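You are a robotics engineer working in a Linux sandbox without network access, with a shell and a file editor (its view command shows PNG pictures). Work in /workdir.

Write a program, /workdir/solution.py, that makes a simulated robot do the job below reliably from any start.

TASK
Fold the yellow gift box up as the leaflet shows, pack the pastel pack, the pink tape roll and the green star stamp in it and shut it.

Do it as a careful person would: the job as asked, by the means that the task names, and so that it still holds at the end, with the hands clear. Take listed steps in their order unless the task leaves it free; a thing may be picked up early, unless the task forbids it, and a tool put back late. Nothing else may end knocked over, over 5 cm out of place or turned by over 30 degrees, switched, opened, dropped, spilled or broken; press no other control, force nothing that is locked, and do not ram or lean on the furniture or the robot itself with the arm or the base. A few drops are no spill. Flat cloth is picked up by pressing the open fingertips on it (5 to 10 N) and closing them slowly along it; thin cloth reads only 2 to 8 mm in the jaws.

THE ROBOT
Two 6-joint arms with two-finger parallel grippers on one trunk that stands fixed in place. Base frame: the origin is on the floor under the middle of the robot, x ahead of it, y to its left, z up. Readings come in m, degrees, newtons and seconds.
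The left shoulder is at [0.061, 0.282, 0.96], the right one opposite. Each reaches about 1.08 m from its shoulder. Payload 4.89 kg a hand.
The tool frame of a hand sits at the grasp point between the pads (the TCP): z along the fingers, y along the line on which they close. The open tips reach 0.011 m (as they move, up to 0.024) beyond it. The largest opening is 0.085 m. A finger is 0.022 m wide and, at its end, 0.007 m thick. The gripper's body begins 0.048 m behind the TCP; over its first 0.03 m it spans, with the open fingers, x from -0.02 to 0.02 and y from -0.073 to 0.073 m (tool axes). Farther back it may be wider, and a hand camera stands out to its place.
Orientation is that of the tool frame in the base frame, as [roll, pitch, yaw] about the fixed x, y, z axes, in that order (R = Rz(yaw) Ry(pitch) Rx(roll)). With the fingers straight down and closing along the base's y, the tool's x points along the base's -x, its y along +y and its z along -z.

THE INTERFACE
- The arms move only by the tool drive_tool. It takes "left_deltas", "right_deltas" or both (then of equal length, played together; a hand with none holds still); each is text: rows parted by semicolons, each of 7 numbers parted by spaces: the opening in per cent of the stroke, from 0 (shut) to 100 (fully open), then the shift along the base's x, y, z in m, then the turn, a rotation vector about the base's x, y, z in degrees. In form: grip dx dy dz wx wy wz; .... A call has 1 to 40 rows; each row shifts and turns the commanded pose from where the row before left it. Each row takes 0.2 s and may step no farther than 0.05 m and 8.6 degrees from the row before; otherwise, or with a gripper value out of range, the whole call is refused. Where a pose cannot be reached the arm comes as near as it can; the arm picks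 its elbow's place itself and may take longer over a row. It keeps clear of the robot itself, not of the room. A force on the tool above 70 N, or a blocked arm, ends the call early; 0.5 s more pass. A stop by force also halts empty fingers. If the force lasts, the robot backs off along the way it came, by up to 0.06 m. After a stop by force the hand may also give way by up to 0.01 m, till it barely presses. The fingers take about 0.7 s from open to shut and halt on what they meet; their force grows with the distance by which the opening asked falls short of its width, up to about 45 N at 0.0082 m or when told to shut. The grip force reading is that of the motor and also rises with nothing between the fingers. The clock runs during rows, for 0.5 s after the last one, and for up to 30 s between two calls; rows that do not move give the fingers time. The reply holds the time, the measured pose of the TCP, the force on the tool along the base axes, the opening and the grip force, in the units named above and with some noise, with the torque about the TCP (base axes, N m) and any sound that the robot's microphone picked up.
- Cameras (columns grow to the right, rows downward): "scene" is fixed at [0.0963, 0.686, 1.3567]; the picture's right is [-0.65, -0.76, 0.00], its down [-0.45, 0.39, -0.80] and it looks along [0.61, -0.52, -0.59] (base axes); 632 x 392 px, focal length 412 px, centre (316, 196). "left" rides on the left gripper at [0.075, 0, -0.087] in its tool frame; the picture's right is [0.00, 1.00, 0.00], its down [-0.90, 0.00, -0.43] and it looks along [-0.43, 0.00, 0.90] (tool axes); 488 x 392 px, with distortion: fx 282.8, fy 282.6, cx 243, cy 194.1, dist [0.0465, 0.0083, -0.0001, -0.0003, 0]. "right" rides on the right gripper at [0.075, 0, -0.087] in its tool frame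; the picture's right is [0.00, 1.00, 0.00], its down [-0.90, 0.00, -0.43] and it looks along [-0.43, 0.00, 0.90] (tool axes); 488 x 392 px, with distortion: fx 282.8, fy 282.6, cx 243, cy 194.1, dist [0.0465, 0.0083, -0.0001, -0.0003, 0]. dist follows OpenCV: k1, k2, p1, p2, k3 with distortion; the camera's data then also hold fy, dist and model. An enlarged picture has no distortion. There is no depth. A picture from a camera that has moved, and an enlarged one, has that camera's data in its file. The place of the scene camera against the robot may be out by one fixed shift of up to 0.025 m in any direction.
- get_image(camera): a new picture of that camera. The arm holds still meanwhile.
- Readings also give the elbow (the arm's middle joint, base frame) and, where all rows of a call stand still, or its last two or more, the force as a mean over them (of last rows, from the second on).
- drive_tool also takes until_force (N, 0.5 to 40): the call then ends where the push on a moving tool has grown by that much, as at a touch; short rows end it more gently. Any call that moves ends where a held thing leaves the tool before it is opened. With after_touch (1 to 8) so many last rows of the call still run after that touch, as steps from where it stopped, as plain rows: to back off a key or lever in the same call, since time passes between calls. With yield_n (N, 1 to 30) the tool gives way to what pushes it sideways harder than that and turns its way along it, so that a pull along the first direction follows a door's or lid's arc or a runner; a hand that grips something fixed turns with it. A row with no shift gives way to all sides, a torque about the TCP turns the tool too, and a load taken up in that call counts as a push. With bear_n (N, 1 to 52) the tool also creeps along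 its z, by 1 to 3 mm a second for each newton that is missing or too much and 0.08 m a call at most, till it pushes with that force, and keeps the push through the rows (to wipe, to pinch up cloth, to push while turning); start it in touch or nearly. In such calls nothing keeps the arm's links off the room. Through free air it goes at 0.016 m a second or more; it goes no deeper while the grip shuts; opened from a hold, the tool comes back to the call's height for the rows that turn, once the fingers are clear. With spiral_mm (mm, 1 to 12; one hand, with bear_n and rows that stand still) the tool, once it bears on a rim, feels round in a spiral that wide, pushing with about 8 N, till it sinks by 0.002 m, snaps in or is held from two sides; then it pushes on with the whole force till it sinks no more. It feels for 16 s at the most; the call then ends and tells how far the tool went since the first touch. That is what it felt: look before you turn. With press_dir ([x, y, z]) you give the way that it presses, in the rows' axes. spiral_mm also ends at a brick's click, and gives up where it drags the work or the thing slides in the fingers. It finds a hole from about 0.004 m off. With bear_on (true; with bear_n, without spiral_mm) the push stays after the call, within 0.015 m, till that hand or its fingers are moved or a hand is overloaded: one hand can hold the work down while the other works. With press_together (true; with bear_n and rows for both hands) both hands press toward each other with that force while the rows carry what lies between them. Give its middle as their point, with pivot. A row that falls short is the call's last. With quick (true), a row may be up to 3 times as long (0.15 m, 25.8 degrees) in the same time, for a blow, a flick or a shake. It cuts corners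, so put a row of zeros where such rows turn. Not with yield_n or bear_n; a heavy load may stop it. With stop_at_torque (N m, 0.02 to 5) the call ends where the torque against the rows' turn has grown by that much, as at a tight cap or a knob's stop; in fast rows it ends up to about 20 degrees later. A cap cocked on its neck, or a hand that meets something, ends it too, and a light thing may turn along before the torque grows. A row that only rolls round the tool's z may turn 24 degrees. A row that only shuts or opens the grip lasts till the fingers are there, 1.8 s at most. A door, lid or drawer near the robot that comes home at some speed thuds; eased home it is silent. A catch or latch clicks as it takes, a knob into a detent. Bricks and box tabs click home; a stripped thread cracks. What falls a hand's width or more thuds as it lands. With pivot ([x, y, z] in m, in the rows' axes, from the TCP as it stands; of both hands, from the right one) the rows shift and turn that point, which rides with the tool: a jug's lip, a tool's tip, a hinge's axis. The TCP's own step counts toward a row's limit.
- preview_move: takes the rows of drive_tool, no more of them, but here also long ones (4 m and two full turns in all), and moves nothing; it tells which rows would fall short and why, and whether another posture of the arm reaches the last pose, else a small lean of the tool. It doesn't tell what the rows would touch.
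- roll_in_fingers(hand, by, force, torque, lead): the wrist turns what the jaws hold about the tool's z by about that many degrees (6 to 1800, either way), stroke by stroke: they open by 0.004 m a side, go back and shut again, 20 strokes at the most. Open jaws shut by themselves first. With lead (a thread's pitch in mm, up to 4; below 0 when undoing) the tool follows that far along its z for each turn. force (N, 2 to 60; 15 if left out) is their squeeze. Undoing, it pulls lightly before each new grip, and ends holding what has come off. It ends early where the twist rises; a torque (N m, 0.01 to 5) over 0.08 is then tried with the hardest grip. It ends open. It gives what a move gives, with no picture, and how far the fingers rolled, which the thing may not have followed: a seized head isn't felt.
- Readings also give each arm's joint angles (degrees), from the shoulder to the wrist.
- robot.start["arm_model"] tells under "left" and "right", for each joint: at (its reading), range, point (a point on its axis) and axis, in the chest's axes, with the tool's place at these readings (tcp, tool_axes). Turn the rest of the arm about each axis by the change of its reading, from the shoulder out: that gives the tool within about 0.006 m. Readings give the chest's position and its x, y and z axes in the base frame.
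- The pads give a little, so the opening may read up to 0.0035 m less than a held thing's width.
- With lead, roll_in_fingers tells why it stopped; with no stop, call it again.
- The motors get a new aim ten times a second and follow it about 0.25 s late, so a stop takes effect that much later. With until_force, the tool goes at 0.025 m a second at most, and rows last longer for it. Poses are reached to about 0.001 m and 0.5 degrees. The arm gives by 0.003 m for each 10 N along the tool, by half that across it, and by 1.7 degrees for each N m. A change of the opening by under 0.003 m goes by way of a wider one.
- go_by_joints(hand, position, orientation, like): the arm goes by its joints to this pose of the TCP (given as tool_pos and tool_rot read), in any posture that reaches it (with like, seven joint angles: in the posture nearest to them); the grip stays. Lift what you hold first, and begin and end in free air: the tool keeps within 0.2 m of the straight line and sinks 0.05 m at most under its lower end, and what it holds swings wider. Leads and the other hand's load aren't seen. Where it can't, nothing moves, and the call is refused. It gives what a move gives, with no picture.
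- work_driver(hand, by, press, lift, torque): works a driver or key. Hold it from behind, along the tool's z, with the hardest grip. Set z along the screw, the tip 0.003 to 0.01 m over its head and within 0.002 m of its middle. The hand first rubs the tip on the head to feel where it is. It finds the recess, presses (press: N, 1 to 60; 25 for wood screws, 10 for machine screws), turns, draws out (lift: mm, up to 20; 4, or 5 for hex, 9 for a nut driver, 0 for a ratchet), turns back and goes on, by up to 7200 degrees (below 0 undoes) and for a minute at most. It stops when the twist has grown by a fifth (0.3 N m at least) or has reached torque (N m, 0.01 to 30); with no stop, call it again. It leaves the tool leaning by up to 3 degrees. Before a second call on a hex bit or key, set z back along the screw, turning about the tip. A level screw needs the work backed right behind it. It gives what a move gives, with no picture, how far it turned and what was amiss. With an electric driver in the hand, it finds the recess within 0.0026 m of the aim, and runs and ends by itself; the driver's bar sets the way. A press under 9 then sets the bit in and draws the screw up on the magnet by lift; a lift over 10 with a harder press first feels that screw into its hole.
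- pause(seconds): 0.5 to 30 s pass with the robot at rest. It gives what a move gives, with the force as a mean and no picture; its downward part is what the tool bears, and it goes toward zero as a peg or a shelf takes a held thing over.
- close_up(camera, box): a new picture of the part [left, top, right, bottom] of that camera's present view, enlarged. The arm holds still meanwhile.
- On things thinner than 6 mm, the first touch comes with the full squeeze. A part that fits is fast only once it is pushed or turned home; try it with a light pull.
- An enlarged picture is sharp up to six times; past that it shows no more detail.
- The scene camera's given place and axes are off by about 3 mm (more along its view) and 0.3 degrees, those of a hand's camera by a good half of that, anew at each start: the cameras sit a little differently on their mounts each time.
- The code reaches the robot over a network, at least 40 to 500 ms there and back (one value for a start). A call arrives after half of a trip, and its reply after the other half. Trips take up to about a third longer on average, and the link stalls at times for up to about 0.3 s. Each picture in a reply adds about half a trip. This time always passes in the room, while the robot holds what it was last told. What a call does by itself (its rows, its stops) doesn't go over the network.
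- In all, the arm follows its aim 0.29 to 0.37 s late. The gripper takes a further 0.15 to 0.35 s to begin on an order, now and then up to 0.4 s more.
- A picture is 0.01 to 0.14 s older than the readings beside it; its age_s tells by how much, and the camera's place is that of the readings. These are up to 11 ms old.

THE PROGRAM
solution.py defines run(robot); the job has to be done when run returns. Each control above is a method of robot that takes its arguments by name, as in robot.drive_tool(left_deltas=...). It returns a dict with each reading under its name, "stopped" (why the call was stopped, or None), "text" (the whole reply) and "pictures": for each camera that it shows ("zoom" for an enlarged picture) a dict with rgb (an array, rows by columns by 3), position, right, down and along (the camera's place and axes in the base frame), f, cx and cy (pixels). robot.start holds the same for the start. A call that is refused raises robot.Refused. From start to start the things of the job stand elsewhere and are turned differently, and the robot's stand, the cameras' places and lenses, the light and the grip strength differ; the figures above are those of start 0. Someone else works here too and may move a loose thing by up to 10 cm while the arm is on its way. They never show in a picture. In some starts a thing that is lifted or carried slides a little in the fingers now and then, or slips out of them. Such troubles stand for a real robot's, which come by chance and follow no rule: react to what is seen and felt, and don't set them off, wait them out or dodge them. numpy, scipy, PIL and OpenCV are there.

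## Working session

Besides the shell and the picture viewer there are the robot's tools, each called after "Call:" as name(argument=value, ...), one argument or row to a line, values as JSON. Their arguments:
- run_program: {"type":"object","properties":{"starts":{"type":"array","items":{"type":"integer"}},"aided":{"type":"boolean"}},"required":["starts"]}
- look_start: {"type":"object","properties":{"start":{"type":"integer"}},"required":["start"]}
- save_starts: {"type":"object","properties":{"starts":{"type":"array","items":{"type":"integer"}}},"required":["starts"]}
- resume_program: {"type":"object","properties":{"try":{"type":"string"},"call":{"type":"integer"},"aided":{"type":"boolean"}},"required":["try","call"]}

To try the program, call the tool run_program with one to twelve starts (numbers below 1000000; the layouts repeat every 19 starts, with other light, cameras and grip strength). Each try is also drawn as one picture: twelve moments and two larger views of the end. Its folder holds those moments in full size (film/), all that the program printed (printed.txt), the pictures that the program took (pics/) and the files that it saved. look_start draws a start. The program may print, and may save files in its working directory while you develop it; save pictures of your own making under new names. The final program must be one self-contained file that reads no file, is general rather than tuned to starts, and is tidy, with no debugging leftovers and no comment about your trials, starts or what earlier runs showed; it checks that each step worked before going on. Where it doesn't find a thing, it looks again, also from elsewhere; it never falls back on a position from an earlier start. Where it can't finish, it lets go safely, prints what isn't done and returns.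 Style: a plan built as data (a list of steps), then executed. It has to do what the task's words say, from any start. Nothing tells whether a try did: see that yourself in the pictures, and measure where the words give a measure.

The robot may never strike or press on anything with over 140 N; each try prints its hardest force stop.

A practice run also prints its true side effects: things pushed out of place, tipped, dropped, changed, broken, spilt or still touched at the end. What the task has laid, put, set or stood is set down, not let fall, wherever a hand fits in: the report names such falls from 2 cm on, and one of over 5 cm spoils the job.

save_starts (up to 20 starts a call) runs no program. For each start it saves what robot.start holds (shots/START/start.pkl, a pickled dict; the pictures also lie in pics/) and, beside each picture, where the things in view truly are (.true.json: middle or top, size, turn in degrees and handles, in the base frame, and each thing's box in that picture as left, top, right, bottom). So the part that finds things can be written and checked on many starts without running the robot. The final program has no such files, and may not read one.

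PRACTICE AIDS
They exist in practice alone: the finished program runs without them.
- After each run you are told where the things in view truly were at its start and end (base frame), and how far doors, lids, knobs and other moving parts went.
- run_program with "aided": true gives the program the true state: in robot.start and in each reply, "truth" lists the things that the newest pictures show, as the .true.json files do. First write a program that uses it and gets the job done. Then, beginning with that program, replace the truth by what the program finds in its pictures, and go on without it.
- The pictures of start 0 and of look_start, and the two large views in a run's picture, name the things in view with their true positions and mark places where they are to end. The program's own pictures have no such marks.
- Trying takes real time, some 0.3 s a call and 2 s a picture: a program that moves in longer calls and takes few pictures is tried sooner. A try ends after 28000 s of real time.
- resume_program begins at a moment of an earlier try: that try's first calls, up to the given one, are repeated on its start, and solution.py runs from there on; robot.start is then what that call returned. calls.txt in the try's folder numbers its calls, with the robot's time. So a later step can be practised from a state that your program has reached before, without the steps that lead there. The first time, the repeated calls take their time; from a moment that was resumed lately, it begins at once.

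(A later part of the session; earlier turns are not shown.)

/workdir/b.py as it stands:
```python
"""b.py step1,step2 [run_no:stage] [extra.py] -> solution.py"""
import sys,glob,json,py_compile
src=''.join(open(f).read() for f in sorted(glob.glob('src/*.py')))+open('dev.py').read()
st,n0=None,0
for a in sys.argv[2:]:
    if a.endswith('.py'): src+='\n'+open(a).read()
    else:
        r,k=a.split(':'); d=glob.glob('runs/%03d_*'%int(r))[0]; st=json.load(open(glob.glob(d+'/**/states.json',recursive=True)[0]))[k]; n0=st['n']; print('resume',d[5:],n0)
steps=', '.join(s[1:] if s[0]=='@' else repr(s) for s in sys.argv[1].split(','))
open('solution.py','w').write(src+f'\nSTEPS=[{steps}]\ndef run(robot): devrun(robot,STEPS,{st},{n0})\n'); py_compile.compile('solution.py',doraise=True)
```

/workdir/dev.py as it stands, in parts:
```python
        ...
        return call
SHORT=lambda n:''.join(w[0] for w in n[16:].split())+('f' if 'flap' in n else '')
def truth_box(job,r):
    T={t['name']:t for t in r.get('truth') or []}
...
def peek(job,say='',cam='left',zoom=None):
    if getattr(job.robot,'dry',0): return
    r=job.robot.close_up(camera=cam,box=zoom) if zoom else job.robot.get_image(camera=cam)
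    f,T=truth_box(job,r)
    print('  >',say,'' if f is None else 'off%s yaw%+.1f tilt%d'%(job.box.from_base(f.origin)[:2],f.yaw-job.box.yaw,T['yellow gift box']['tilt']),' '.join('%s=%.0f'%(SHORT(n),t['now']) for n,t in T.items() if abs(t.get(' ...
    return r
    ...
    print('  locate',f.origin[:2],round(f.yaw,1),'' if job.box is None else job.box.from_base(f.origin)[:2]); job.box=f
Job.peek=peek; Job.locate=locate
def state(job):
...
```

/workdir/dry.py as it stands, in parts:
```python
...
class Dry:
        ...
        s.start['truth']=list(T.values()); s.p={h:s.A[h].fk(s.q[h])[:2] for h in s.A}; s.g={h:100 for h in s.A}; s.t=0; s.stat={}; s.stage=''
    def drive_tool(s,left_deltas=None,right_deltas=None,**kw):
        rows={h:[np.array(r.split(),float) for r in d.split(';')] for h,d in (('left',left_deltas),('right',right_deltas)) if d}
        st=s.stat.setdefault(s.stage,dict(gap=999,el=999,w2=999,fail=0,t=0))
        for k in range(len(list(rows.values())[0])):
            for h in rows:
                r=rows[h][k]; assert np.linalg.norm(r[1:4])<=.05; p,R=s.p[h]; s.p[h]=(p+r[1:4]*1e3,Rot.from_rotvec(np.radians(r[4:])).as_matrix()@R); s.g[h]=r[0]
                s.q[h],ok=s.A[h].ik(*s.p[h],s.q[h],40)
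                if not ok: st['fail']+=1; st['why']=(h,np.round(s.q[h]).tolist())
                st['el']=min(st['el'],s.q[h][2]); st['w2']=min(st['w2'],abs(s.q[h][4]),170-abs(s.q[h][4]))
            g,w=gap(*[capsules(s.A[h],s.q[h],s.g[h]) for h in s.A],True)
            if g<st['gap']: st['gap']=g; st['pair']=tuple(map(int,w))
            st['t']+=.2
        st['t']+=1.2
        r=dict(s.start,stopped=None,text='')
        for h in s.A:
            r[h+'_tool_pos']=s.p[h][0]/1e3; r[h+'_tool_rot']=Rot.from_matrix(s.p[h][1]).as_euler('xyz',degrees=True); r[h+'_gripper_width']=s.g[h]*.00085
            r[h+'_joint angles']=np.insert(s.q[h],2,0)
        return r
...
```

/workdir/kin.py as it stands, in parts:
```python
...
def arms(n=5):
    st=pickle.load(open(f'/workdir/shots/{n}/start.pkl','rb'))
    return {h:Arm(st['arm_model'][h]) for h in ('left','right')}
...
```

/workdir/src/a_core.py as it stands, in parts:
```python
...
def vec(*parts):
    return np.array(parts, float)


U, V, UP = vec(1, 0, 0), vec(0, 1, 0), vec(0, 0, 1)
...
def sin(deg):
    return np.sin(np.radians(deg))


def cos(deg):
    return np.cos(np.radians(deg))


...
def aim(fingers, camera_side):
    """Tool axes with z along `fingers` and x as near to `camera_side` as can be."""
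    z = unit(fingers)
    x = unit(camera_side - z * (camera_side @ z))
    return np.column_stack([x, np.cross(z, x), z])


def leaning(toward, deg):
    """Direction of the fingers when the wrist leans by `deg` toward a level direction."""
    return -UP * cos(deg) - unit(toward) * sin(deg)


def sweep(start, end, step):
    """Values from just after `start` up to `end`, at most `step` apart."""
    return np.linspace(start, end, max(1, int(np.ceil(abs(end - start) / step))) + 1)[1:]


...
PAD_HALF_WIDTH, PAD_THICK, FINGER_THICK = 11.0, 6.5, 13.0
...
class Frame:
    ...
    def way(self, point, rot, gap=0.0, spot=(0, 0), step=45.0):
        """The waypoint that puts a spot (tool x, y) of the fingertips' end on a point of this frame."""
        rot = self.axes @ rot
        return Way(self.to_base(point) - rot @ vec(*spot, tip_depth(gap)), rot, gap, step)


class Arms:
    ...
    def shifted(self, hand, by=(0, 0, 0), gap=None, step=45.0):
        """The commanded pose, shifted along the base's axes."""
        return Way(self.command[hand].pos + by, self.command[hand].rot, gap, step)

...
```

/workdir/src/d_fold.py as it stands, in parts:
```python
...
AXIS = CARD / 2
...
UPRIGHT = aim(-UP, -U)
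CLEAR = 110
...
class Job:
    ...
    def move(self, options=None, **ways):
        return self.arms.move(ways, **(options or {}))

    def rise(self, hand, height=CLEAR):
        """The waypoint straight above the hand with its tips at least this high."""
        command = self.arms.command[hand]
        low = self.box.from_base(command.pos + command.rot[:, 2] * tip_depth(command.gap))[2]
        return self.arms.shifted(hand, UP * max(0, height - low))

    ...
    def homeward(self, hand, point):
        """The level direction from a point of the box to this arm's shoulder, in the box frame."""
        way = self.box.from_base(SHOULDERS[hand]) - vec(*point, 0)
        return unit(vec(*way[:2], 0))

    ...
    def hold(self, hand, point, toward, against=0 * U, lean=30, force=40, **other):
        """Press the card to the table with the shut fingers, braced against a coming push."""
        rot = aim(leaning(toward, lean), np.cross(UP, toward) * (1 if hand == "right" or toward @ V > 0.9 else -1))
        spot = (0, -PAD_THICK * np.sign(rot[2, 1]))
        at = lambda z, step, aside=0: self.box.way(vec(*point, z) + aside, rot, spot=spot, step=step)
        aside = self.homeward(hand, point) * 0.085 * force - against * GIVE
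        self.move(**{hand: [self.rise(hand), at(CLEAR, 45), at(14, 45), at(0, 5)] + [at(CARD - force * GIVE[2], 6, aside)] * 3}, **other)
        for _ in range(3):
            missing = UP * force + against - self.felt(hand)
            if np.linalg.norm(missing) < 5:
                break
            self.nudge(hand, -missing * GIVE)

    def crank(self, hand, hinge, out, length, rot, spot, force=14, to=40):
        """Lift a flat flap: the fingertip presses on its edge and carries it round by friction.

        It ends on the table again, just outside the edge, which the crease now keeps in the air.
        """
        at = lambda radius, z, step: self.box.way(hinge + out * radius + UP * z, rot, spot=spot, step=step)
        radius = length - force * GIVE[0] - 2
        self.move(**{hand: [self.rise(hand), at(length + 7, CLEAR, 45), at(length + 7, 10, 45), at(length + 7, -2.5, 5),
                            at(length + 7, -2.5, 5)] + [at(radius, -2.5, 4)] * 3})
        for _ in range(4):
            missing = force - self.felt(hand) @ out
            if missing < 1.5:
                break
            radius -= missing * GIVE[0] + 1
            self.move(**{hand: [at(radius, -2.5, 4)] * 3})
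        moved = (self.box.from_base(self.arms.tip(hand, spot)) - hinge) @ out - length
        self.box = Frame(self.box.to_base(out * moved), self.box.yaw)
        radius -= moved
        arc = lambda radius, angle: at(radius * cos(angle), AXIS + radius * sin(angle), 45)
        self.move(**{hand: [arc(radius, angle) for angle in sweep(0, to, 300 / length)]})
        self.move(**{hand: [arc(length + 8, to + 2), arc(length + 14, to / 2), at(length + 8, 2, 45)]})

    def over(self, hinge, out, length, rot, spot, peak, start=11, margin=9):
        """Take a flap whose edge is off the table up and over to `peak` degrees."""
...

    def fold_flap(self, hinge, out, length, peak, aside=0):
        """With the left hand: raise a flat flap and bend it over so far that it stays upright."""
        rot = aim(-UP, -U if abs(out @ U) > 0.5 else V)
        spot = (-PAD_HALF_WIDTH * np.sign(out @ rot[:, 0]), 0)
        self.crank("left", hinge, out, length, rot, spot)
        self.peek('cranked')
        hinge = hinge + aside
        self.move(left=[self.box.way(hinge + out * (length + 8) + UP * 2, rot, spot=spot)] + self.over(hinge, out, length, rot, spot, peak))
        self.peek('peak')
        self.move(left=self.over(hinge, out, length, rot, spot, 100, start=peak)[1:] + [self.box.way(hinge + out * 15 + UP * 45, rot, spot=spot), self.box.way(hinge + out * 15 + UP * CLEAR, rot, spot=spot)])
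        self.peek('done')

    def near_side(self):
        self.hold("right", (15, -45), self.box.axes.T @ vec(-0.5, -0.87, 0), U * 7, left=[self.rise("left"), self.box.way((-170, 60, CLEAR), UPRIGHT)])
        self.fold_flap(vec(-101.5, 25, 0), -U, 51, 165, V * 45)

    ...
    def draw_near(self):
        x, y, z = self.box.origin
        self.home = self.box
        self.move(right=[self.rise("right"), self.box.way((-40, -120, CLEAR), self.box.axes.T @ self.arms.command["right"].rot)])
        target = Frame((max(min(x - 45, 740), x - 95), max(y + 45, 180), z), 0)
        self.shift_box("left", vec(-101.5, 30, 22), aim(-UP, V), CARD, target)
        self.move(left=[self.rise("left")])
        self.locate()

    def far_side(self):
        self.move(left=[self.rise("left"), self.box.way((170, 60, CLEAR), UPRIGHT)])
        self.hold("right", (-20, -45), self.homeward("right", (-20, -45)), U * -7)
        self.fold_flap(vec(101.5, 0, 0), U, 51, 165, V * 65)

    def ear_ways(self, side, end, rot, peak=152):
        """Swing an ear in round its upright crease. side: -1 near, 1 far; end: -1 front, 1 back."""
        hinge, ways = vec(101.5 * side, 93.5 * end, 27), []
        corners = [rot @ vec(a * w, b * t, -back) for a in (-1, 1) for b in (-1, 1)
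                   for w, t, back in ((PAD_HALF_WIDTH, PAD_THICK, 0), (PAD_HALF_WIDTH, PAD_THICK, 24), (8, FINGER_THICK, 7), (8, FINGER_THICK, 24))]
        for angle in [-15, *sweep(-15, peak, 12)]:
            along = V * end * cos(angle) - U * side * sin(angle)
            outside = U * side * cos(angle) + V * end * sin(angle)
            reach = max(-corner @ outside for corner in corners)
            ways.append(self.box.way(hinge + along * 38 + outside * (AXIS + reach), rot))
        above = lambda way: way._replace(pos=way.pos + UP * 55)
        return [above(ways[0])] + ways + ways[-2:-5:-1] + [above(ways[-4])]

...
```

View /workdir/tmp/m.png

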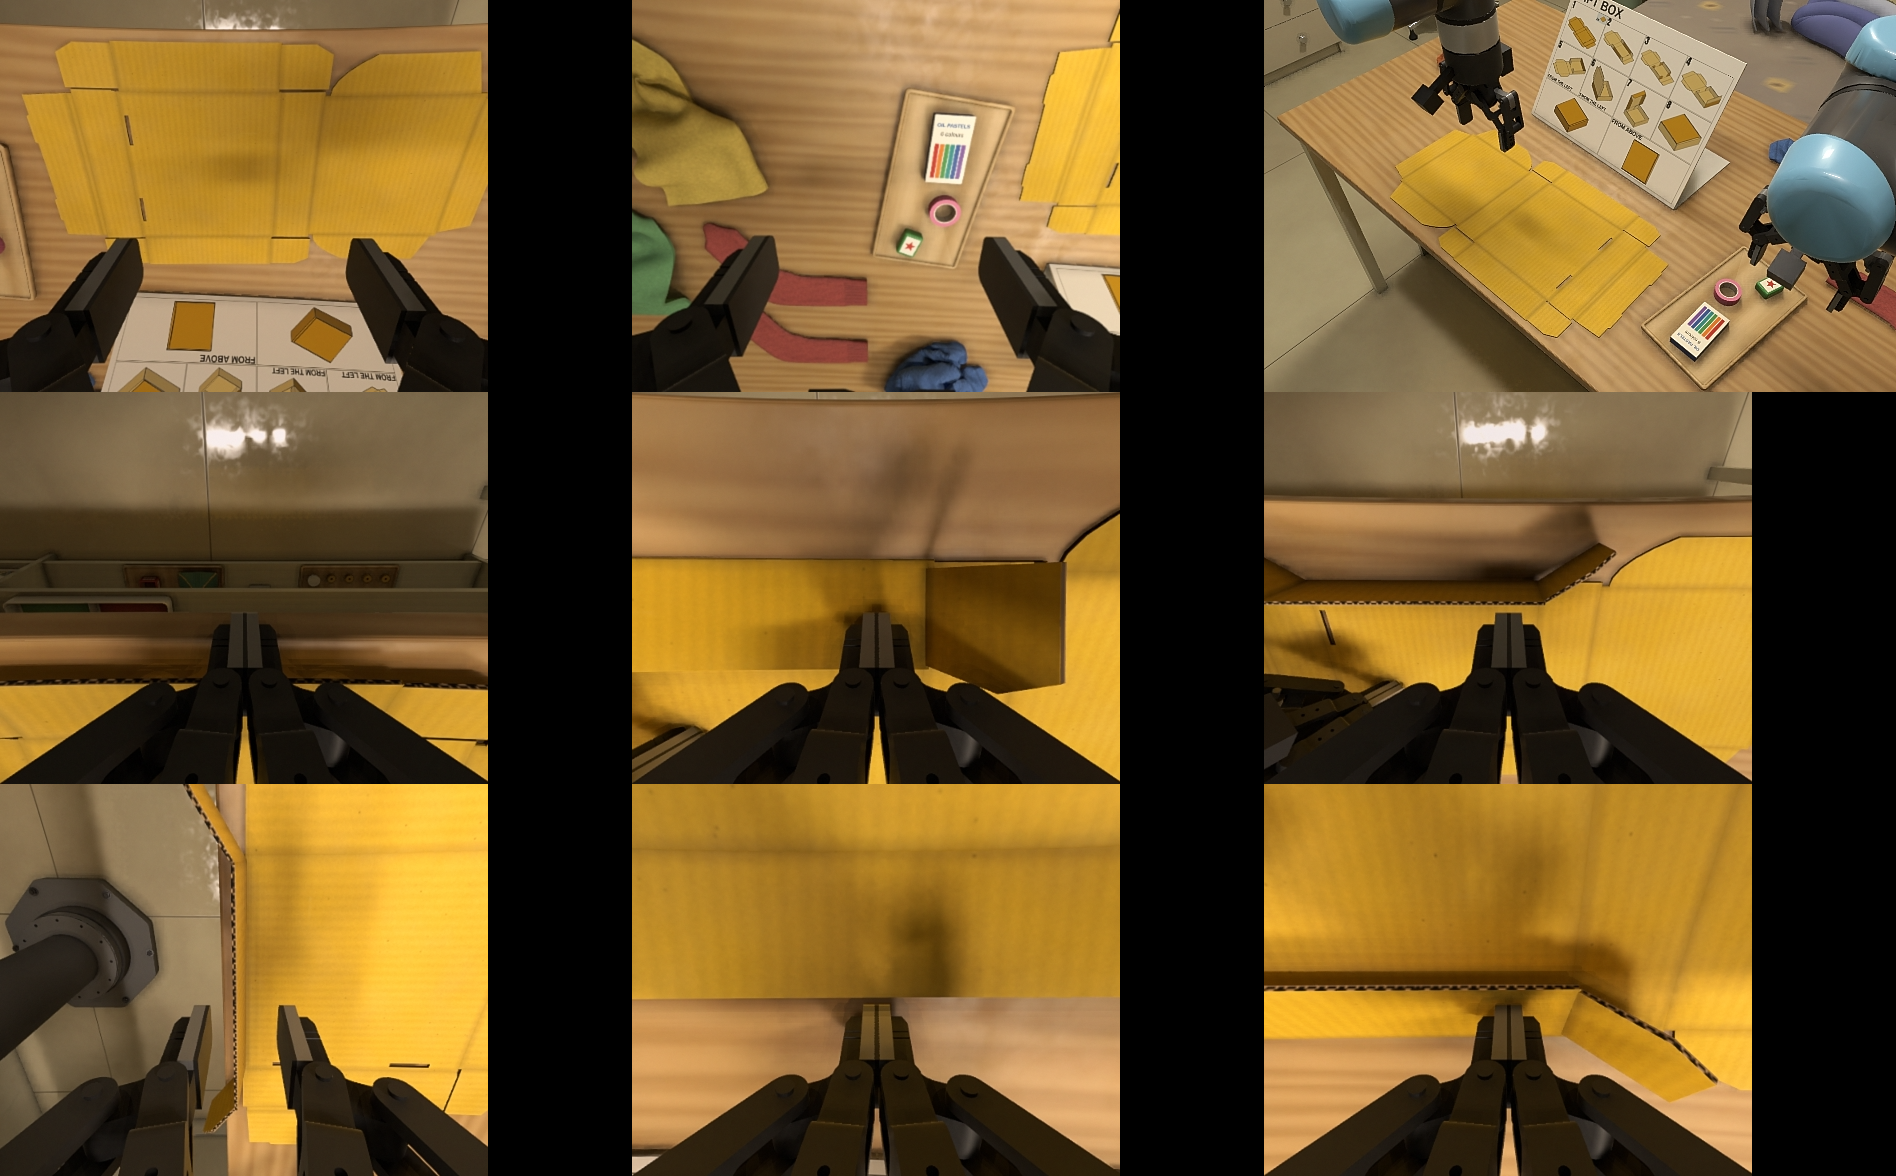

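```bash
cd /workdir && cut -c1-200 runs/010_start5/printed.txt | head -70
```

```text
[approach] t=4.0 rt=4 | l tip[-0.3 60.3 12.8] F[-0.8  0.2 -0.7] err[-0.2  0.4  0.8] w0.0 | r tip[-222.8   -9.7  -16.2] F[-0.4 -0.4  0.4] err[-0.1  0.4  1.6] w0.0 
[bear] t=6.2 rt=8 | l tip[-0.1 60.4  6.7] F[-1.5 -0.2  7.3] err[-0.1  0.5 -5.4] w0.0 
[drag] t=9.3 rt=15 | l tip[-48.1  61.1   6.9] F[ 4.5 -0.3  7.8] err[1.9 0.7 0.3] w0.0 
[bear] t=11.5 rt=18 | l tip[-48.1  61.1   6.6] F[-0.4  0.2 24. ] err[-0.1  0.  -0.4] w0.0 
   box [0.65, 0.184, 0.741] 0.0 0    {}
   box [0.65, 0.184, 0.741] 0.0 0    {}
[under] t=13.7 rt=25 | r tip[-149.8   -9.5  -15.1] F[-3.2 -0.4  0.5] err[-1.6  0.6  1.1] w0.0 
[to 5] t=16.1 rt=28 | r tip[-150.   -10.    -5.1] F[-1.8 -0.6 -3.6] err[-0.7  0.1 -0.7] w0.0 
   box [0.65, 0.184, 0.741] 0.0 0    {'left side': 13.1}
[to 10] t=19.0 rt=34 | r tip[-149.6  -10.3   -1.6] F[-2.1  1.8 -4.6] err[-0.6 -0.3 -0.7] w0.0 
   box [0.65, 0.184, 0.741] 0.0 0    {'left side': 16.8}
[to 20] t=21.9 rt=40 | r tip[-147.6  -10.5    5.2] F[-1.4  0.7 -4.7] err[-0.2 -0.4 -0.7] w0.0 
   box [0.65, 0.184, 0.741] 0.0 0    {'left side': 24.2}
[to 30] t=24.8 rt=47 | r tip[-145.   -10.1   11.5] F[-1.5 -2.  -4.1] err[-0.3  0.  -0.8] w0.0 
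   box [0.65, 0.184, 0.741] 0.0 0    {'left side': 31.9}
[back] t=27.3 rt=53 | r tip[-149.7  -10.6  -10.8] F[ 1.   0.1 -0.3] err[-0.7 -0.5  0.6] w0.0 
   box [0.65, 0.184, 0.741] 0.0 0    {'left side': 14.0}
[to 45] t=31.7 rt=63 | r tip[-139.3  -10.3   21.1] F[-2.8 -1.7 -3.9] err[-0.7 -0.2  0.3] w0.0 
   box [0.65, 0.184, 0.741] 0.0 0    {'left side': 44.3}
[to 60] t=34.6 rt=70 | r tip[-131.8  -10.    27.5] F[-3.1  1.3 -4.1] err[-1.2  0.   0.2] w0.0 
   box [0.65, 0.184, 0.741] 0.0 0    {'left side': 57.8}
[back] t=37.1 rt=76 | r tip[-149.5  -10.8  -11.5] F[-0.4 -0.2  0.3] err[-0.5 -0.7 -0.1] w0.0 
   box [0.65, 0.184, 0.741] 0.0 0    {'left side': 28.6}
[to 75] t=40.6 rt=84 | r tip[-121.7   -9.7   30.5] F[-3.8  0.3 -2.7] err[-0.6  0.4 -1.2] w0.0 
   box [0.65, 0.184, 0.741] 0.0 0    {'left side': 72.6}
[to 90] t=43.5 rt=90 | r tip[-112.1   -9.6   33.1] F[-3.2 -0.1 -2.1] err[-1.4  0.4 -0.4] w0.0 
   box [0.65, 0.184, 0.741] 0.0 0    {'left side': 87.2}
[back] t=46.9 rt=98 | r tip[-147.5   -9.2    2.6] F[-0.4  0.1  0. ] err[0.7 0.8 0.1] w0.0 
   box [0.65, 0.184, 0.741] 0.0 0    {'left side': 45.2}
[to 110] t=51.1 rt=104 | r tip[-98.3  -9.7  31.7] F[-4.1  1.4 -0.8] err[-1.3  0.3  0.1] w0.0 
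   box [0.65, 0.184, 0.741] 0.0 0    {'left side': 107.3}
[back] t=54.6 rt=110 | r tip[-142.4  -10.1   14.8] F[-0.9 -0.4 -0.2] err[ 0.4 -0.1 -0.5] w0.0 
   box [0.651, 0.184, 0.741] 0.0 0    {'left side': 57.0}
[to 130] t=58.7 rt=117 | r tip[-85.8  -9.7  25.4] F[-5.  -0.9  1.5] err[-1.2  0.3  0.4] w0.0 
   box [0.651, 0.184, 0.741] 0.0 0    {'left side': 127.7}
[back] t=62.2 rt=123 | r tip[-132.6  -10.6   25.3] F[0.  0.6 0.4] err[ 0.7 -0.5 -0.2] w0.0 
   box [0.651, 0.184, 0.741] 0.0 0    {'left side': 68.9}
   box [0.651, 0.185, 0.741] 0.0 0    {'left side': 68.9}
```

```bash
cd /workdir && cat > ex/x.py <<'E'
def exp(job):
    rot=UPRIGHT; spot=(-11,0); hinge=vec(-101.5,70,0); out=-U
    job.move(left=[job.box.way(hinge+out*59+UP*2,rot,spot=spot)]+job.over(hinge,out,51,rot,spot,55))
    for peak,dw in ((120,0),(120,5),(120,25),(135,0),(135,10)):
        job.move(left=job.over(hinge,out,51,rot,spot,peak,start=55)[1:]+([] if dw else job.over(hinge,out,51,rot,spot,55,start=peak)[1:]))
        if dw:
            job.robot.pause(seconds=dw); job.peek('peak'); job.move(left=job.over(hinge,out,51,rot,spot,55,start=peak)[1:])
        job.peek('after %d %d'%(peak,dw))
E
python3 b.py @exp ex/x.py; cat runs/013_start5/calls.txt | cut -c1-80 | head -12
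```

```text
1 7.1 s drive_tool
2 8.9 s drive_tool
3 10.5 s drive_tool
4 14.5 s drive_tool
5 16.9 s drive_tool
6 19.3 s drive_tool
7 19.7 s get_image
8 25.6 s drive_tool
9 26.0 s get_image
10 29.5 s drive_tool
11 29.9 s get_image
12 32.2 s drive_tool
```

Call:
resume_program(
  try="013_start5",
  call=7,
  aided=true,
)

```text
start 5: the program ran to its end; ended at 97 s after 20 calls; force stops 0; side effects: gift box is still touched; picture: runs/014_start5/film.png
truly, at the start (base frame, m): yellow gift box middle [0.68, 0.185, 0.741], turned 0.0 degrees; pastel pack middle [0.695, -0.135, 0.754], turned 87.0 degrees; yellow gift box inside top [0.68, 0.187, 0.743], turned 0.0 degrees; pink tape roll middle [0.787, -0.13, 0.754], turned 81.0 degrees; green star stamp middle [0.843, -0.177, 0.755], turned 69.0 degrees; yellow gift box left side middle [0.553, 0.186, 0.741], turned to 0.0 degrees (shut 90.0, open 0.0); yellow gift box left back ear middle [0.553, 0.307, 0.741], turned to 0.0 degrees (shut 90.0, open 0.0); yellow gift box back wall middle [0.68, 0.308, 0.741], turned to -0.0 degrees (shut 90.0, open 0.0); wooden board middle [0.759, -0.145, 0.745], turned 81.0 degrees; yellow gift box left front ear middle [0.553, 0.063, 0.741], turned to -0.0 degrees (shut 90.0, open 0.0); yellow gift box front wall middle [0.68, 0.063, 0.741], turned to -0.0 degrees (shut 90.0, open 0.0); yellow gift box left lid wing middle [0.563, 0.428, 0.741], turned to 0.0 degrees (shut 90.0, open 0.0); yellow gift box lid middle [0.68, 0.425, 0.741], turned to 0.0 degrees (shut 90.0, open 0.0); yellow gift box right side middle [0.807, 0.185, 0.741], turned to 0.0 degrees (shut 90.0, open 0.0); yellow gift box right back ear middle [0.807, 0.307, 0.741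], turned to 0.0 degrees (shut 90.0, open 0.0); yellow gift box wall top middle [0.68, 0.034, 0.741], turned to -0.0 degrees (shut 90.0, open 0.0)
truly, at the end (base frame, m): yellow gift box middle [0.68, 0.185, 0.741], turned 0.0 degrees; yellow gift box inside top [0.68, 0.187, 0.743], turned 0.0 degrees; pink tape roll middle [0.787, -0.13, 0.754], turned 81.0 degrees; green star stamp middle [0.843, -0.177, 0.755], turned 69.0 degrees; yellow gift box left back ear middle [0.574, 0.308, 0.766], turned to -1.0 degrees (shut 90.0, open 0.0); yellow gift box front wall middle [0.679, 0.063, 0.742], turned to 0.0 degrees (shut 90.0, open 0.0); yellow gift box left side middle [0.574, 0.186, 0.767], turned to 80.0 degrees (shut 90.0, open 0.0); yellow gift box wall top middle [0.679, 0.034, 0.742], turned to -0.0 degrees (shut 90.0, open 0.0); yellow gift box right side middle [0.807, 0.185, 0.742], turned to 0.1 degrees (shut 90.0, open 0.0); yellow gift box inner wall middle [0.678, 0.006, 0.742], turned to -0.0 degrees (shut 90.0, open 0.0); yellow gift box left front ear middle [0.572, 0.064, 0.767], turned to -1.0 degrees (shut 90.0, open 0.0); yellow gift box right front ear middle [0.806, 0.062, 0.742], turned to 0.0 degrees (shut 90.0, open 0.0); yellow gift box back wall middle [0.68, 0.308, 0.741], turned to 0.0 degrees (shut 90.0, open 0.0); yellow gift box left lid wing middle [0.564, 0.429, 0.742], turned to -0.0 degrees (shut 90.0, open 0.0); yellow gift box right back ear middle [0.807, 0.306, 0.742], turned to 0.1 degrees (shut 90.0, open 0.0); yellow gift box lid middle [0.681, 0.425, 0.742], turned to -0.0 degrees (shut 90.0, open 0.0)
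truly, parts that move: yellow gift box left side turns from 90 (shut) to 0 (open) degrees: 0 at the start, 0 to 134.7 on the way, 80 at the end; yellow gift box left back ear turns from 90 (shut) to 0 (open) degrees: 0 at the start, -1 to 0.1 on the way, -1 at the end; yellow gift box back wall turns from 90 (shut) to 0 (open) degrees: -0 at the start, -0 to 0.1 on the way, 0 at the end; yellow gift box left front ear turns from 90 (shut) to 0 (open) degrees: -0 at the start, -1 to -0 on the way, -1 at the end; yellow gift box front wall turns from 90 (shut) to 0 (open) degrees: -0 at the start, -0 to -0 on the way, 0 at the end; yellow gift box left lid wing turns from 90 (shut) to 0 (open) degrees: 0 at the start, 0 to 0 on the way, -0 at the end; yellow gift box lid turns from 90 (shut) to 0 (open) degrees: 0 at the start, 0 to 0 on the way, -0 at the end; yellow gift box right side turns from 90 (shut) to 0 (open) degrees: 0 at the start, 0 to 0.1 on the way, 0.1 at the end
== exp #0 rt0
#1 t22 l[-141.4 70.3 32.6] F[-4.9 -1.3 0.1] e[-1.8 0.3 -0.8] w0.0
#2 t27 l[-139.3 70.9 33.1] F[-1.7 -0.8 0.7] e[0.2 0.9 -0.3] w0.0
  > after 120 0 off[0. 0.] yaw+0.0 tilt0 ls=60
#4 t31 l[-93.3 70.8 38.5] F[-4.6 -0.1 0. ] e[-0.6 0.8 0.1] w0.0
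  > peak off[0. 0.] yaw+0.0 tilt0 ls=119
#7 t40 l[-139.2 70.6 32.5] F[0.5 0.6 1.3] e[0.3 0.6 -0.9] w0.0
  > after 120 5 off[0. 0.] yaw+0.0 tilt0 ls=69
#9 t43 l[-92.2 71.1 37.9] F[-3.1 -0.5 0.4] e[0.5 1.1 -0.5] w0.0
  > peak off[0. 0.] yaw-0.3 tilt0 ls=121
#12 t72 l[-139. 70.2 32.9] F[-0.2 -0.8 0.3] e[0.5 0.2 -0.5] w0.0
  > after 120 25 off[0. 0.] yaw-0.3 tilt0 ls=71
#14 t78 l[-138.6 70.6 32.8] F[-0.8 0.5 0.1] e[0.9 0.6 -0.6] w0.0
  > after 135 0 off[0. 0.] yaw-0.3 tilt0 ls=73
#16 t82 l[-84. 70.6 32.2] F[-3.2 -0.9 3.5] e[-0.2 0.6 0.2] w0.0
  > peak off[0. 0.] yaw-0.3 tilt0 lbe=-1 ls=135 lfe=-1
#19 t97 l[-138.8 70.7 33.5] F[0.6 -0.5 -0.8] e[0.7 0.7 0.1] w0.0
  > after 135 10 off[0. 0.] yaw-0.3 tilt0 lbe=-1 ls=80 lfe=-1
```

```bash
cd /workdir
python3 - <<'E'
s=open('src/d_fold.py').read()
a=s.index('    def fold_flap'); b=s.index('    def near_side')
s=s[:a]+'''    def dwell(self, hand, seconds):
        return [self.arms.shifted(hand)] * int(seconds / 0.2)

    def fold_flap(self, hand, hinge, out, length, peak, aside=0, dwell=5, **cranking):
        """Raise a flat flap and bend it over so far that it stays upright."""
        rot = aim(-UP, -U if abs(out @ U) > 0.5 else out)
        spot = (-PAD_HALF_WIDTH * np.sign(out @ rot[:, 0]), 0)
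        self.crank(hand, hinge, out, length, rot, spot, **cranking)
        self.peek('cranked', hand)
        hinge = hinge + aside
        self.move(**{hand: [self.box.way(hinge + out * (length + 8) + UP * 2, rot, spot=spot)] + self.over(hinge, out, length, rot, spot, peak)})
        self.robot.pause(seconds=dwell)
        self.peek('peak', hand)
        back = self.over(hinge, out, length, rot, spot, peak * 0.5, start=peak)[1:]
        self.move(**{hand: back + [back[-1]._replace(pos=back[-1].pos + self.box.axes @ out * 8)]})
        self.move(**{hand: [self.rise(hand)]})
        self.peek('done', hand)

'''+s[b:]
s=s.replace('self.fold_flap(vec(-101.5, 25, 0), -U, 51, 165, V * 45)','self.fold_flap("left", vec(-101.5, 25, 0), -U, 51, 137, V * 45)')
s=s.replace('self.fold_flap(vec(101.5, 0, 0), U, 51, 165, V * 65)','self.fold_flap("left", vec(101.5, 0, 0), U, 51, 137, V * 65)')
s=s.replace('vec(-101.5, 30, 22), aim(-UP, V)','vec(-103.5, 30, 22), aim(-UP, V)')
a=s.index('    def ear_ways')
s=s[:a]+'''    def fold_ear(self, hand, side, end, rot, peak):
        """Swing an ear in round its upright crease. side: -1 near, 1 far; end: -1 front, 1 back."""
        hinge, ways = vec(107 * side, 93.5 * end, 27), []
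        corners = [rot @ vec(a * w, b * t, -back) for a in (-1, 1) for b in (-1, 1)
                   for w, t, back in ((PAD_HALF_WIDTH, PAD_THICK, 0), (PAD_HALF_WIDTH, PAD_THICK, 24), (8, FINGER_THICK, 7), (8, FINGER_THICK, 24))]
        for angle in [-25, *sweep(-25, peak, 13)]:
            along = V * end * cos(angle) - U * side * sin(angle)
            outside = U * side * cos(angle) + V * end * sin(angle)
            reach = max(-corner @ outside for corner in corners)
            ways.append(self.box.way(hinge + along * 38 + outside * (AXIS + reach), rot))
        above = lambda way: way._replace(pos=way.pos + UP * 55)
        self.move(**{hand: [self.rise(hand, 82), above(ways[0])] + ways + ways[-1:] * 18})
        self.peek('ear peak', hand)
        self.move(**{hand: ways[-2:-8:-1] + [above(ways[-7])]})
        self.peek('ear', hand)

    def back_ears(self):
        for side in (1, -1):
            self.fold_ear("left", side, 1, UPRIGHT, 148)

    def front_ears(self):
        self.move(right=[self.rise("right"), self.box.way((-60, -160, CLEAR), aim(leaning(-U, 20), -U))], left=[self.rise("left")])
        self.hold("left", (0, 65), V, force=35)
        for side in (-1, 1):
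            toward = self.homeward("right", (100 * side, -100))
            self.fold_ear("right", side, -1, aim(leaning(toward, 25 if side > 0 else 10), toward), 145)

    def front_wall(self):
        self.fold_flap("right", vec(0, -96.5, 0), -V, 106.5, 70, dwell=2, force=9, to=28)

    def roll_over(self):
        rot = aim(leaning(-U, 20), -U)
        profile = [vec(0, v, z) for v, z in ((0, 0), (PAD_THICK, 0), (FINGER_THICK, 9))]

        def inner_finger(point, gap, step=45):
            return self.box.way(point, rot, gap, (PAD_HALF_WIDTH, gap / 2), step)

        ways = []
        for angle in [30, *sweep(30, 90, 6)]:
            edge = vec(0, -96.5, AXIS) + 106.5 * (UP * sin(angle) - V * cos(angle))
            ways.append(inner_finger(edge - V * (FINGER_THICK + AXIS + (10 if angle == 30 else 0)) - UP * 15, 50))
        self.move(right=[self.rise("right"), ways[0]._replace(pos=ways[0].pos + UP * 70)] + ways)
        self.peek('upright', 'right')
        ways = []
        for angle in sweep(0, 180, 7.5):
            along, outside = UP * cos(angle) + V * sin(angle), UP * sin(angle) - V * cos(angle)
            first = min(angle, 90)
            hinge = vec(0, -96.5, 51 + AXIS) + 7 * (UP * cos(first) + V * sin(first))
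            point = hinge + along * 34 + outside * (AXIS + max(-corner @ outside for corner in profile))
            ways.append(inner_finger(point, np.clip(point[1] + 97.85 + np.interp(angle, (90, 130), (10, 0)), 0, 85) if angle > 60 else 50))
            if angle % 45 == 0:
                self.move(right=ways)
                ways = []
                self.peek('roll %d' % angle, 'right')
                self.peek('', 'left')

    def pinch(self):
        self.move(right=[self.arms.shifted("right", gap=0)] * 3)
        self.peek('pinched', 'right')
        self.move(right=[self.arms.shifted("right", gap=30)] * 3)
        self.move(right=[self.rise("right")])
        self.peek('free', 'right')
'''
open('src/d_fold.py','w').write(s)
s=open('dry.py').read()
s=s.replace("    def drive_tool(s,","    def pause(s,seconds): s.stat[s.stage]['t']+=seconds\n    def drive_tool(s,")
open('dry.py','w').write(s)
s=open('dev.py').read()
s=s.replace("Job.peek=peek;","_felt=Job.felt; _crank=Job.crank\ndef dry_felt(job,hand): return vec(np.nan,np.nan,np.nan) if getattr(job.robot,'dry',0) else _felt(job,hand)\nJob.felt=dry_felt\nJob.peek=peek;")
open('dev.py','w').write(s)
s=open('src/d_fold.py').read()
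s=s.replace("if np.linalg.norm(missing) < 5:","if not np.linalg.norm(missing) > 5:").replace("if missing < 1.5:","if not missing > 1.5:")
open('src/d_fold.py','w').write(s)
E
python3 b.py near_side,draw_near,far_side,back_ears,front_ears,front_wall,roll_over,pinch && python3 dry.py
```

```text
               0        1        5        7        8        9        12       16       x        x        x       
near_side       41/37    71/39    65/79    44/40    76/79    32/57    58/60    52/48    76/18    36/60    26/91   (8, 4) w2 69 t 31
draw_near       63/40    87/41    83/80    64/43    89/80    57/59    76/61    71/50    88/22    61/61    58/92   (8, 7) w2 67 t 14
far_side        74/43    74/42    74/67    74/39    74/30    74/68    74/66    74/29    74/41    74/27    74/64   (6, 8) w2 67 t 32
back_ears       46/57    45/56    47/79    43/55    39/51    51/79    51/79    39/50    46/55    39/49    44/77   (8, 7) w2 80 t 23
front_ears      86/15    86/17    86/67    84/33    80/51    90/48    90/46    80/47    86/2  !  80/50    84/74   (8, 8) w2 60 t 35 ('right', [29.0, 89.0, 2.0, 114.0, 85.0, -10.0])
front_wall     157/24   157/26   157/69   157/39   156/57   157/50   157/47   157/53   147/2  ! 156/56   158/77   (8, 7) w2 80 t 23 ('right', [34.0, 81.0, 2.0, 80.0, 90.0, -56.0])
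roll_over       58/35    58/36    58/74    58/48    59/64    58/54    59/51    58/61    58/23    59/63    59/83   (8, 11) w2 66 t 16
pinch           70/36    70/38    70/75    69/49    70/66    70/55    70/52    69/63    69/26    71/65    70/83   (8, 11) w2 66 t 5
```

Call:
run_program(
  starts=[5],
  aided=true,
)

```text
start 5: the program ran to its end; ended at 198 s after 81 calls; force stops 0; side effects: gift box is still touched; picture: runs/015_start5/film.png
truly, at the start (base frame, m): yellow gift box middle [0.68, 0.185, 0.741], turned 0.0 degrees; pastel pack middle [0.695, -0.135, 0.754], turned 87.0 degrees; yellow gift box inside top [0.68, 0.187, 0.743], turned 0.0 degrees; pink tape roll middle [0.787, -0.13, 0.754], turned 81.0 degrees; green star stamp middle [0.843, -0.177, 0.755], turned 69.0 degrees; yellow gift box left side middle [0.553, 0.186, 0.741], turned to 0.0 degrees (shut 90.0, open 0.0); yellow gift box left back ear middle [0.553, 0.307, 0.741], turned to 0.0 degrees (shut 90.0, open 0.0); yellow gift box back wall middle [0.68, 0.308, 0.741], turned to -0.0 degrees (shut 90.0, open 0.0); wooden board middle [0.759, -0.145, 0.745], turned 81.0 degrees; yellow gift box left front ear middle [0.553, 0.063, 0.741], turned to -0.0 degrees (shut 90.0, open 0.0); yellow gift box front wall middle [0.68, 0.063, 0.741], turned to -0.0 degrees (shut 90.0, open 0.0); yellow gift box left lid wing middle [0.563, 0.428, 0.741], turned to 0.0 degrees (shut 90.0, open 0.0); yellow gift box lid middle [0.68, 0.425, 0.741], turned to 0.0 degrees (shut 90.0, open 0.0); yellow gift box right side middle [0.807, 0.185, 0.741], turned to 0.0 degrees (shut 90.0, open 0.0); yellow gift box right back ear middle [0.807, 0.307, 0.741], turned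 to 0.0 degrees (shut 90.0, open 0.0); yellow gift box wall top middle [0.68, 0.034, 0.741], turned to -0.0 degrees (shut 90.0, open 0.0)
truly, at the end (base frame, m): yellow gift box middle [0.633, 0.231, 0.741], turned 0.0 degrees; pastel pack middle [0.695, -0.135, 0.754], turned 87.0 degrees; yellow gift box inside top [0.633, 0.232, 0.743], turned 0.0 degrees; pink tape roll middle [0.787, -0.13, 0.754], turned 81.0 degrees; green star stamp middle [0.843, -0.177, 0.755], turned 69.0 degrees; yellow gift box back wall middle [0.633, 0.353, 0.742], turned to 0.3 degrees (shut 90.0, open 0.0); yellow gift box right back ear middle [0.714, 0.327, 0.774], turned to 83.3 degrees (shut 90.0, open 0.0); yellow gift box left back ear middle [0.552, 0.327, 0.774], turned to 83.3 degrees (shut 90.0, open 0.0); yellow gift box right front ear middle [0.714, 0.134, 0.774], turned to 82.8 degrees (shut 90.0, open 0.0); yellow gift box left front ear middle [0.553, 0.134, 0.774], turned to 82.7 degrees (shut 90.0, open 0.0); yellow gift box right side middle [0.742, 0.231, 0.766], turned to 74.3 degrees (shut 90.0, open 0.0); yellow gift box left side middle [0.525, 0.231, 0.766], turned to 74.5 degrees (shut 90.0, open 0.0); yellow gift box front wall middle [0.634, 0.108, 0.742], turned to -0.0 degrees (shut 90.0, open 0.0); yellow gift box wall top middle [0.634, 0.08, 0.742], turned to 1.0 degrees (shut 90.0, open 0.0); yellow gift box inner wall middle [0.634, 0.051, 0.742], turned to -1.0 degrees (shut 90.0, open 0.0); yellow gift box lid middle [0.633, 0.47, 0.742], turned to -0.3 degrees (shut 90.0, open 0.0)
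truly, parts that move: yellow gift box left side turns from 90 (shut) to 0 (open) degrees: 0 at the start, 0 to 134.5 on the way, 74.5 at the end; yellow gift box left back ear turns from 90 (shut) to 0 (open) degrees: 0 at the start, -0.6 to 144.9 on the way, 83.3 at the end; yellow gift box back wall turns from 90 (shut) to 0 (open) degrees: -0 at the start, -0.1 to 0.3 on the way, 0.3 at the end; yellow gift box left front ear turns from 90 (shut) to 0 (open) degrees: -0 at the start, -0.6 to 141.8 on the way, 82.7 at the end; yellow gift box front wall turns from 90 (shut) to 0 (open) degrees: -0 at the start, -0 to 11.8 on the way, -0 at the end; yellow gift box left lid wing turns from 90 (shut) to 0 (open) degrees: 0 at the start, 0 to 0 on the way, 0 at the end; yellow gift box lid turns from 90 (shut) to 0 (open) degrees: 0 at the start, -0.3 to 0.1 on the way, -0.3 at the end; yellow gift box right side turns from 90 (shut) to 0 (open) degrees: 0 at the start, 0 to 134.4 on the way, 74.3 at the end
8.8 25.8] F[-0.5 0.3 0.4] e[0.8 0.4 -1.2] w0.0
  > ear peak off[ 0.8 -1. ] yaw+0.3 tilt0 rfe=144 rbe=83 lbe=83 rs=75 ls=74 lfe=83
#51 t148 r[76.5 -119.7 80.1] F[-0.2 0.1 -1. ] e[1. -0.2 -1.9] w0.0
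  > ear off[ 0.8 -1. ] yaw+0.3 tilt0 rfe=83 rbe=83 lbe=83 rs=74 ls=74 lfe=83
== front_wall #52 rt268
#53 t153 r[2.2 -215.3 0.2] F[-2.3 -18.5 12.2] e[2.1 -5.6 2.7] w0.0
#54 t156 r[1.5 -199.2 46.9] F[-0.7 -9.3 2.1] e[1.5 -2.7 -1.6] w0.0
#55 t158 r[1.2 -221.2 0.7] F[-0.3 0.5 -0.6] e[1.2 0.8 -1.3] w0.0
  > cranked off[-0.2  1.3] yaw+0.0 tilt0 iw=-1 rbe=83 lbe=83 rs=74 ls=74 rfe=83 lfe=83
#57 t163 r[0.4 -143.5 90.2] F[0. -0.2 -0.9] e[0.4 0.5 -1.8] w0.0
  > peak off[-0.2  1.3] yaw+0.3 tilt0 rbe=83 lbe=83 iw=-1 rfe=83 lfe=83 rs=74 ls=74
#60 t170 r[0.9 -197.1 50.6] F[0.9 0.4 0.6] e[0.9 0.4 -1.7] w0.0
#61 t171 r[0.6 -196.8 107.8] F[0. 0.3 0.4] e[0.6 0.7 -2.2] w0.0
  > done off[-0.2  1.3] yaw+0.3 tilt0 rbe=83 lbe=83 rs=74 ls=74 iw=-1 rfe=83 lfe=83
== roll_over #62 rt316
#63 t178 r[11.1 -135.5 94.7] F[-0.6 -0.1 -0.7] e[0.8 0.4 -1.9] w50.0
  > upright off[-0.2  1.3] yaw+0.3 tilt0 rbe=83 lbe=83 wt=1 rfe=83 iw=-1 lfe=83 rs=74 ls=74
#65 t180 r[11.9 -96.9 86.9] F[-0.5 0.2 -0.8] e[1.6 -0.2 -2.4] w50.0
  > roll 45 off[-0.2  1.3] yaw+0.3 tilt0 rbe=83 lbe=83 rfe=83 lfe=83 wt=1 rs=74 ls=74 iw=-1
  >  off[-0.2  1.3] yaw+0.3 tilt0 rbe=83 lbe=83 rfe=83 lfe=83 wt=1 rs=74 ls=74 iw=-1
#68 t184 r[11.7 -80.9 56.3] F[0.1 0.7 0.2] e[1.3 0.7 -1.3] w52.7
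  > roll 90 off[-0.2  1.3] yaw+0.3 tilt0 rbe=83 lbe=83 rfe=83 lfe=83 wt=1 iw=-1 rs=74 ls=74
  >  off[-0.2  1.3] yaw+0.3 tilt0 rbe=83 lbe=83 rfe=83 lfe=83 wt=1 iw=-1 rs=74 ls=74
#71 t187 r[11.4 -80.3 31.4] F[0.8 -0.3 0.2] e[0.9 0.8 -1.6] w33.0
  > roll 135 off[-0.2  1.3] yaw+0.3 tilt0 rfe=83 rbe=83 lbe=83 wt=1 lfe=83 iw=-1 rs=74 ls=74
  >  off[-0.2  1.3] yaw+0.3 tilt0 rfe=83 rbe=83 lbe=83 wt=1 lfe=83 iw=-1 rs=74 ls=74
#74 t190 r[12. -91.6 19.9] F[0.1 0.4 0.4] e[1.6 1.3 -2.2] w10.1
  > roll 180 off[-0.2  1.3] yaw+0.3 tilt0 wt=1 rfe=83 lfe=83 rbe=83 lbe=83 iw=-1 rs=74 ls=74
  >  off[-0.2  1.3] yaw+0.3 tilt0 wt=1 rfe=83 lfe=83 rbe=83 lbe=83 iw=-1 rs=74 ls=74
== pinch #76 rt357
#77 t193 r[11.3 -91.8 19.6] F[0. -0.4 -0.6] e[1.1 1.2 -2.7] w0.0
  > pinched off[-0.2  1.3] yaw+0.3 tilt0 wt=1 rfe=83 lfe=83 rbe=83 lbe=83 iw=-1 rs=74 ls=74
#79 t196 r[12.2 -92.1 20.6] F[-0.5 0.3 0.3] e[2.1 0.9 -2.2] w30.0
#80 t197 r[9.7 -92.4 108. ] F[-0.1 1.7 0. ] e[-0.4 0.6 -2. ] w30.0
  > free off[-0.2  1.3] yaw+0.3 tilt0 rbe=83 lbe=83 rfe=83 lfe=83 rs=74 ls=74 wt=1 iw=-1
```

```bash
cd /workdir && grep -v '^ #\|^#' runs/015_start5/printed.txt | head -32
```

```text
== near_side #0 rt0
  > cranked off[-0.3  0. ] yaw-0.3 tilt0 ls=13
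  > peak off[-0.3  0. ] yaw-0.3 tilt0 ls=134
  > done off[-0.3  0. ] yaw-0.3 tilt0 ls=79
== draw_near #12 rt71
  locate [633. 231.] 0.0 [-2.3  1. ]
== far_side #19 rt95
  > cranked off[-0.2  0. ] yaw+0.0 tilt0 rs=15 ls=79
  > peak off[-0.2  0. ] yaw+0.3 tilt0 rs=134 ls=78
  > done off[-0.2  0. ] yaw+0.3 tilt0 ls=78 rs=79
== back_ears #32 rt159
  > ear peak off[0.8 0. ] yaw+0.3 tilt0 rbe=145 rs=76 ls=78
  > ear off[0.8 0. ] yaw+0.3 tilt0 rbe=83 ls=78 rs=74
  > ear peak off[0.8 0. ] yaw+0.0 tilt0 lbe=145 ls=76 rs=74 rbe=83
  > ear off[0.8 0. ] yaw+0.0 tilt0 lbe=83 ls=74 rs=74 rbe=83
== front_ears #40 rt207
  > ear peak off[ 0.8 -1. ] yaw+0.3 tilt0 lfe=142 ls=76 rbe=83 lbe=83 rs=74
  > ear off[ 0.8 -1. ] yaw+0.3 tilt0 lfe=83 rbe=83 lbe=83 rs=74 ls=74
  > ear peak off[ 0.8 -1. ] yaw+0.3 tilt0 rfe=144 rbe=83 lbe=83 rs=75 ls=74 lfe=83
  > ear off[ 0.8 -1. ] yaw+0.3 tilt0 rfe=83 rbe=83 lbe=83 rs=74 ls=74 lfe=83
== front_wall #52 rt268
  > cranked off[-0.2  1.3] yaw+0.0 tilt0 iw=-1 rbe=83 lbe=83 rs=74 ls=74 rfe=83 lfe=83
  > peak off[-0.2  1.3] yaw+0.3 tilt0 rbe=83 lbe=83 iw=-1 rfe=83 lfe=83 rs=74 ls=74
  > done off[-0.2  1.3] yaw+0.3 tilt0 rbe=83 lbe=83 rs=74 ls=74 iw=-1 rfe=83 lfe=83
== roll_over #62 rt316
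  > upright off[-0.2  1.3] yaw+0.3 tilt0 rbe=83 lbe=83 wt=1 rfe=83 iw=-1 lfe=83 rs=74 ls=74
  > roll 45 off[-0.2  1.3] yaw+0.3 tilt0 rbe=83 lbe=83 rfe=83 lfe=83 wt=1 rs=74 ls=74 iw=-1
  >  off[-0.2  1.3] yaw+0.3 tilt0 rbe=83 lbe=83 rfe=83 lfe=83 wt=1 rs=74 ls=74 iw=-1
  > roll 90 off[-0.2  1.3] yaw+0.3 tilt0 rbe=83 lbe=83 rfe=83 lfe=83 wt=1 iw=-1 rs=74 ls=74
  >  off[-0.2  1.3] yaw+0.3 tilt0 rbe=83 lbe=83 rfe=83 lfe=83 wt=1 iw=-1 rs=74 ls=74
  > roll 135 off[-0.2  1.3] yaw+0.3 tilt0 rfe=83 rbe=83 lbe=83 wt=1 lfe=83 iw=-1 rs=74 ls=74
  >  off[-0.2  1.3] yaw+0.3 tilt0 rfe=83 rbe=83 lbe=83 wt=1 lfe=83 iw=-1 rs=74 ls=74
```

```bash
cd /workdir && python3 - <<'E'
s=open('dev.py').read()
s=s.replace("""' '.join('%s=%.0f'%(SHORT(n),t['now']) for n,t in T.items() if abs(t.get('now',0))>.9))""","""' '.join('%s=%.0f'%(SHORT(n),t['now']) for n,t in sorted(T.items()) if 'now' in t and abs(t['now']-SEEN.get(n,0))>1.5 and not SEEN.update({n:t['now']})))""")
s=s.replace("SHORT=lambda","SEEN={}\nSHORT=lambda")
open('dev.py','w').write(s)
s=open('src/d_fold.py').read()
s=s.replace('''for angle in sweep(0, to, 300 / length)]})
''','''for angle in sweep(0, to, 300 / length)] + [arc(radius, to)] * int(dwell / 0.2)})
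        self.peek('top', hand)
''').replace("force=14, to=40):","force=14, to=40, dwell=0):")
s=s.replace('''self.fold_flap("right", vec(0, -96.5, 0), -V, 106.5, 70, dwell=2, force=9, to=28)''','''self.crank("right", vec(0, -96.5, 0), -V, 106.5, aim(-UP, -V), (-PAD_HALF_WIDTH, 0), force=9, to=55, dwell=2)
        self.peek('cranked', 'right')''')
s=s.replace("for angle in [30, *sweep(30, 90, 6)]:","for angle in [10, *sweep(10, 90, 6)]:").replace("(10 if angle == 30 else 0)) - UP * 15","np.interp(angle, (10, 16, 40, 70), (12, -4, -4, 0))) - UP * 15")
open('src/d_fold.py','w').write(s)
E
python3 b.py front_wall,roll_over,pinch 15:front_wall
```

```text
resume 015_start5 52
```

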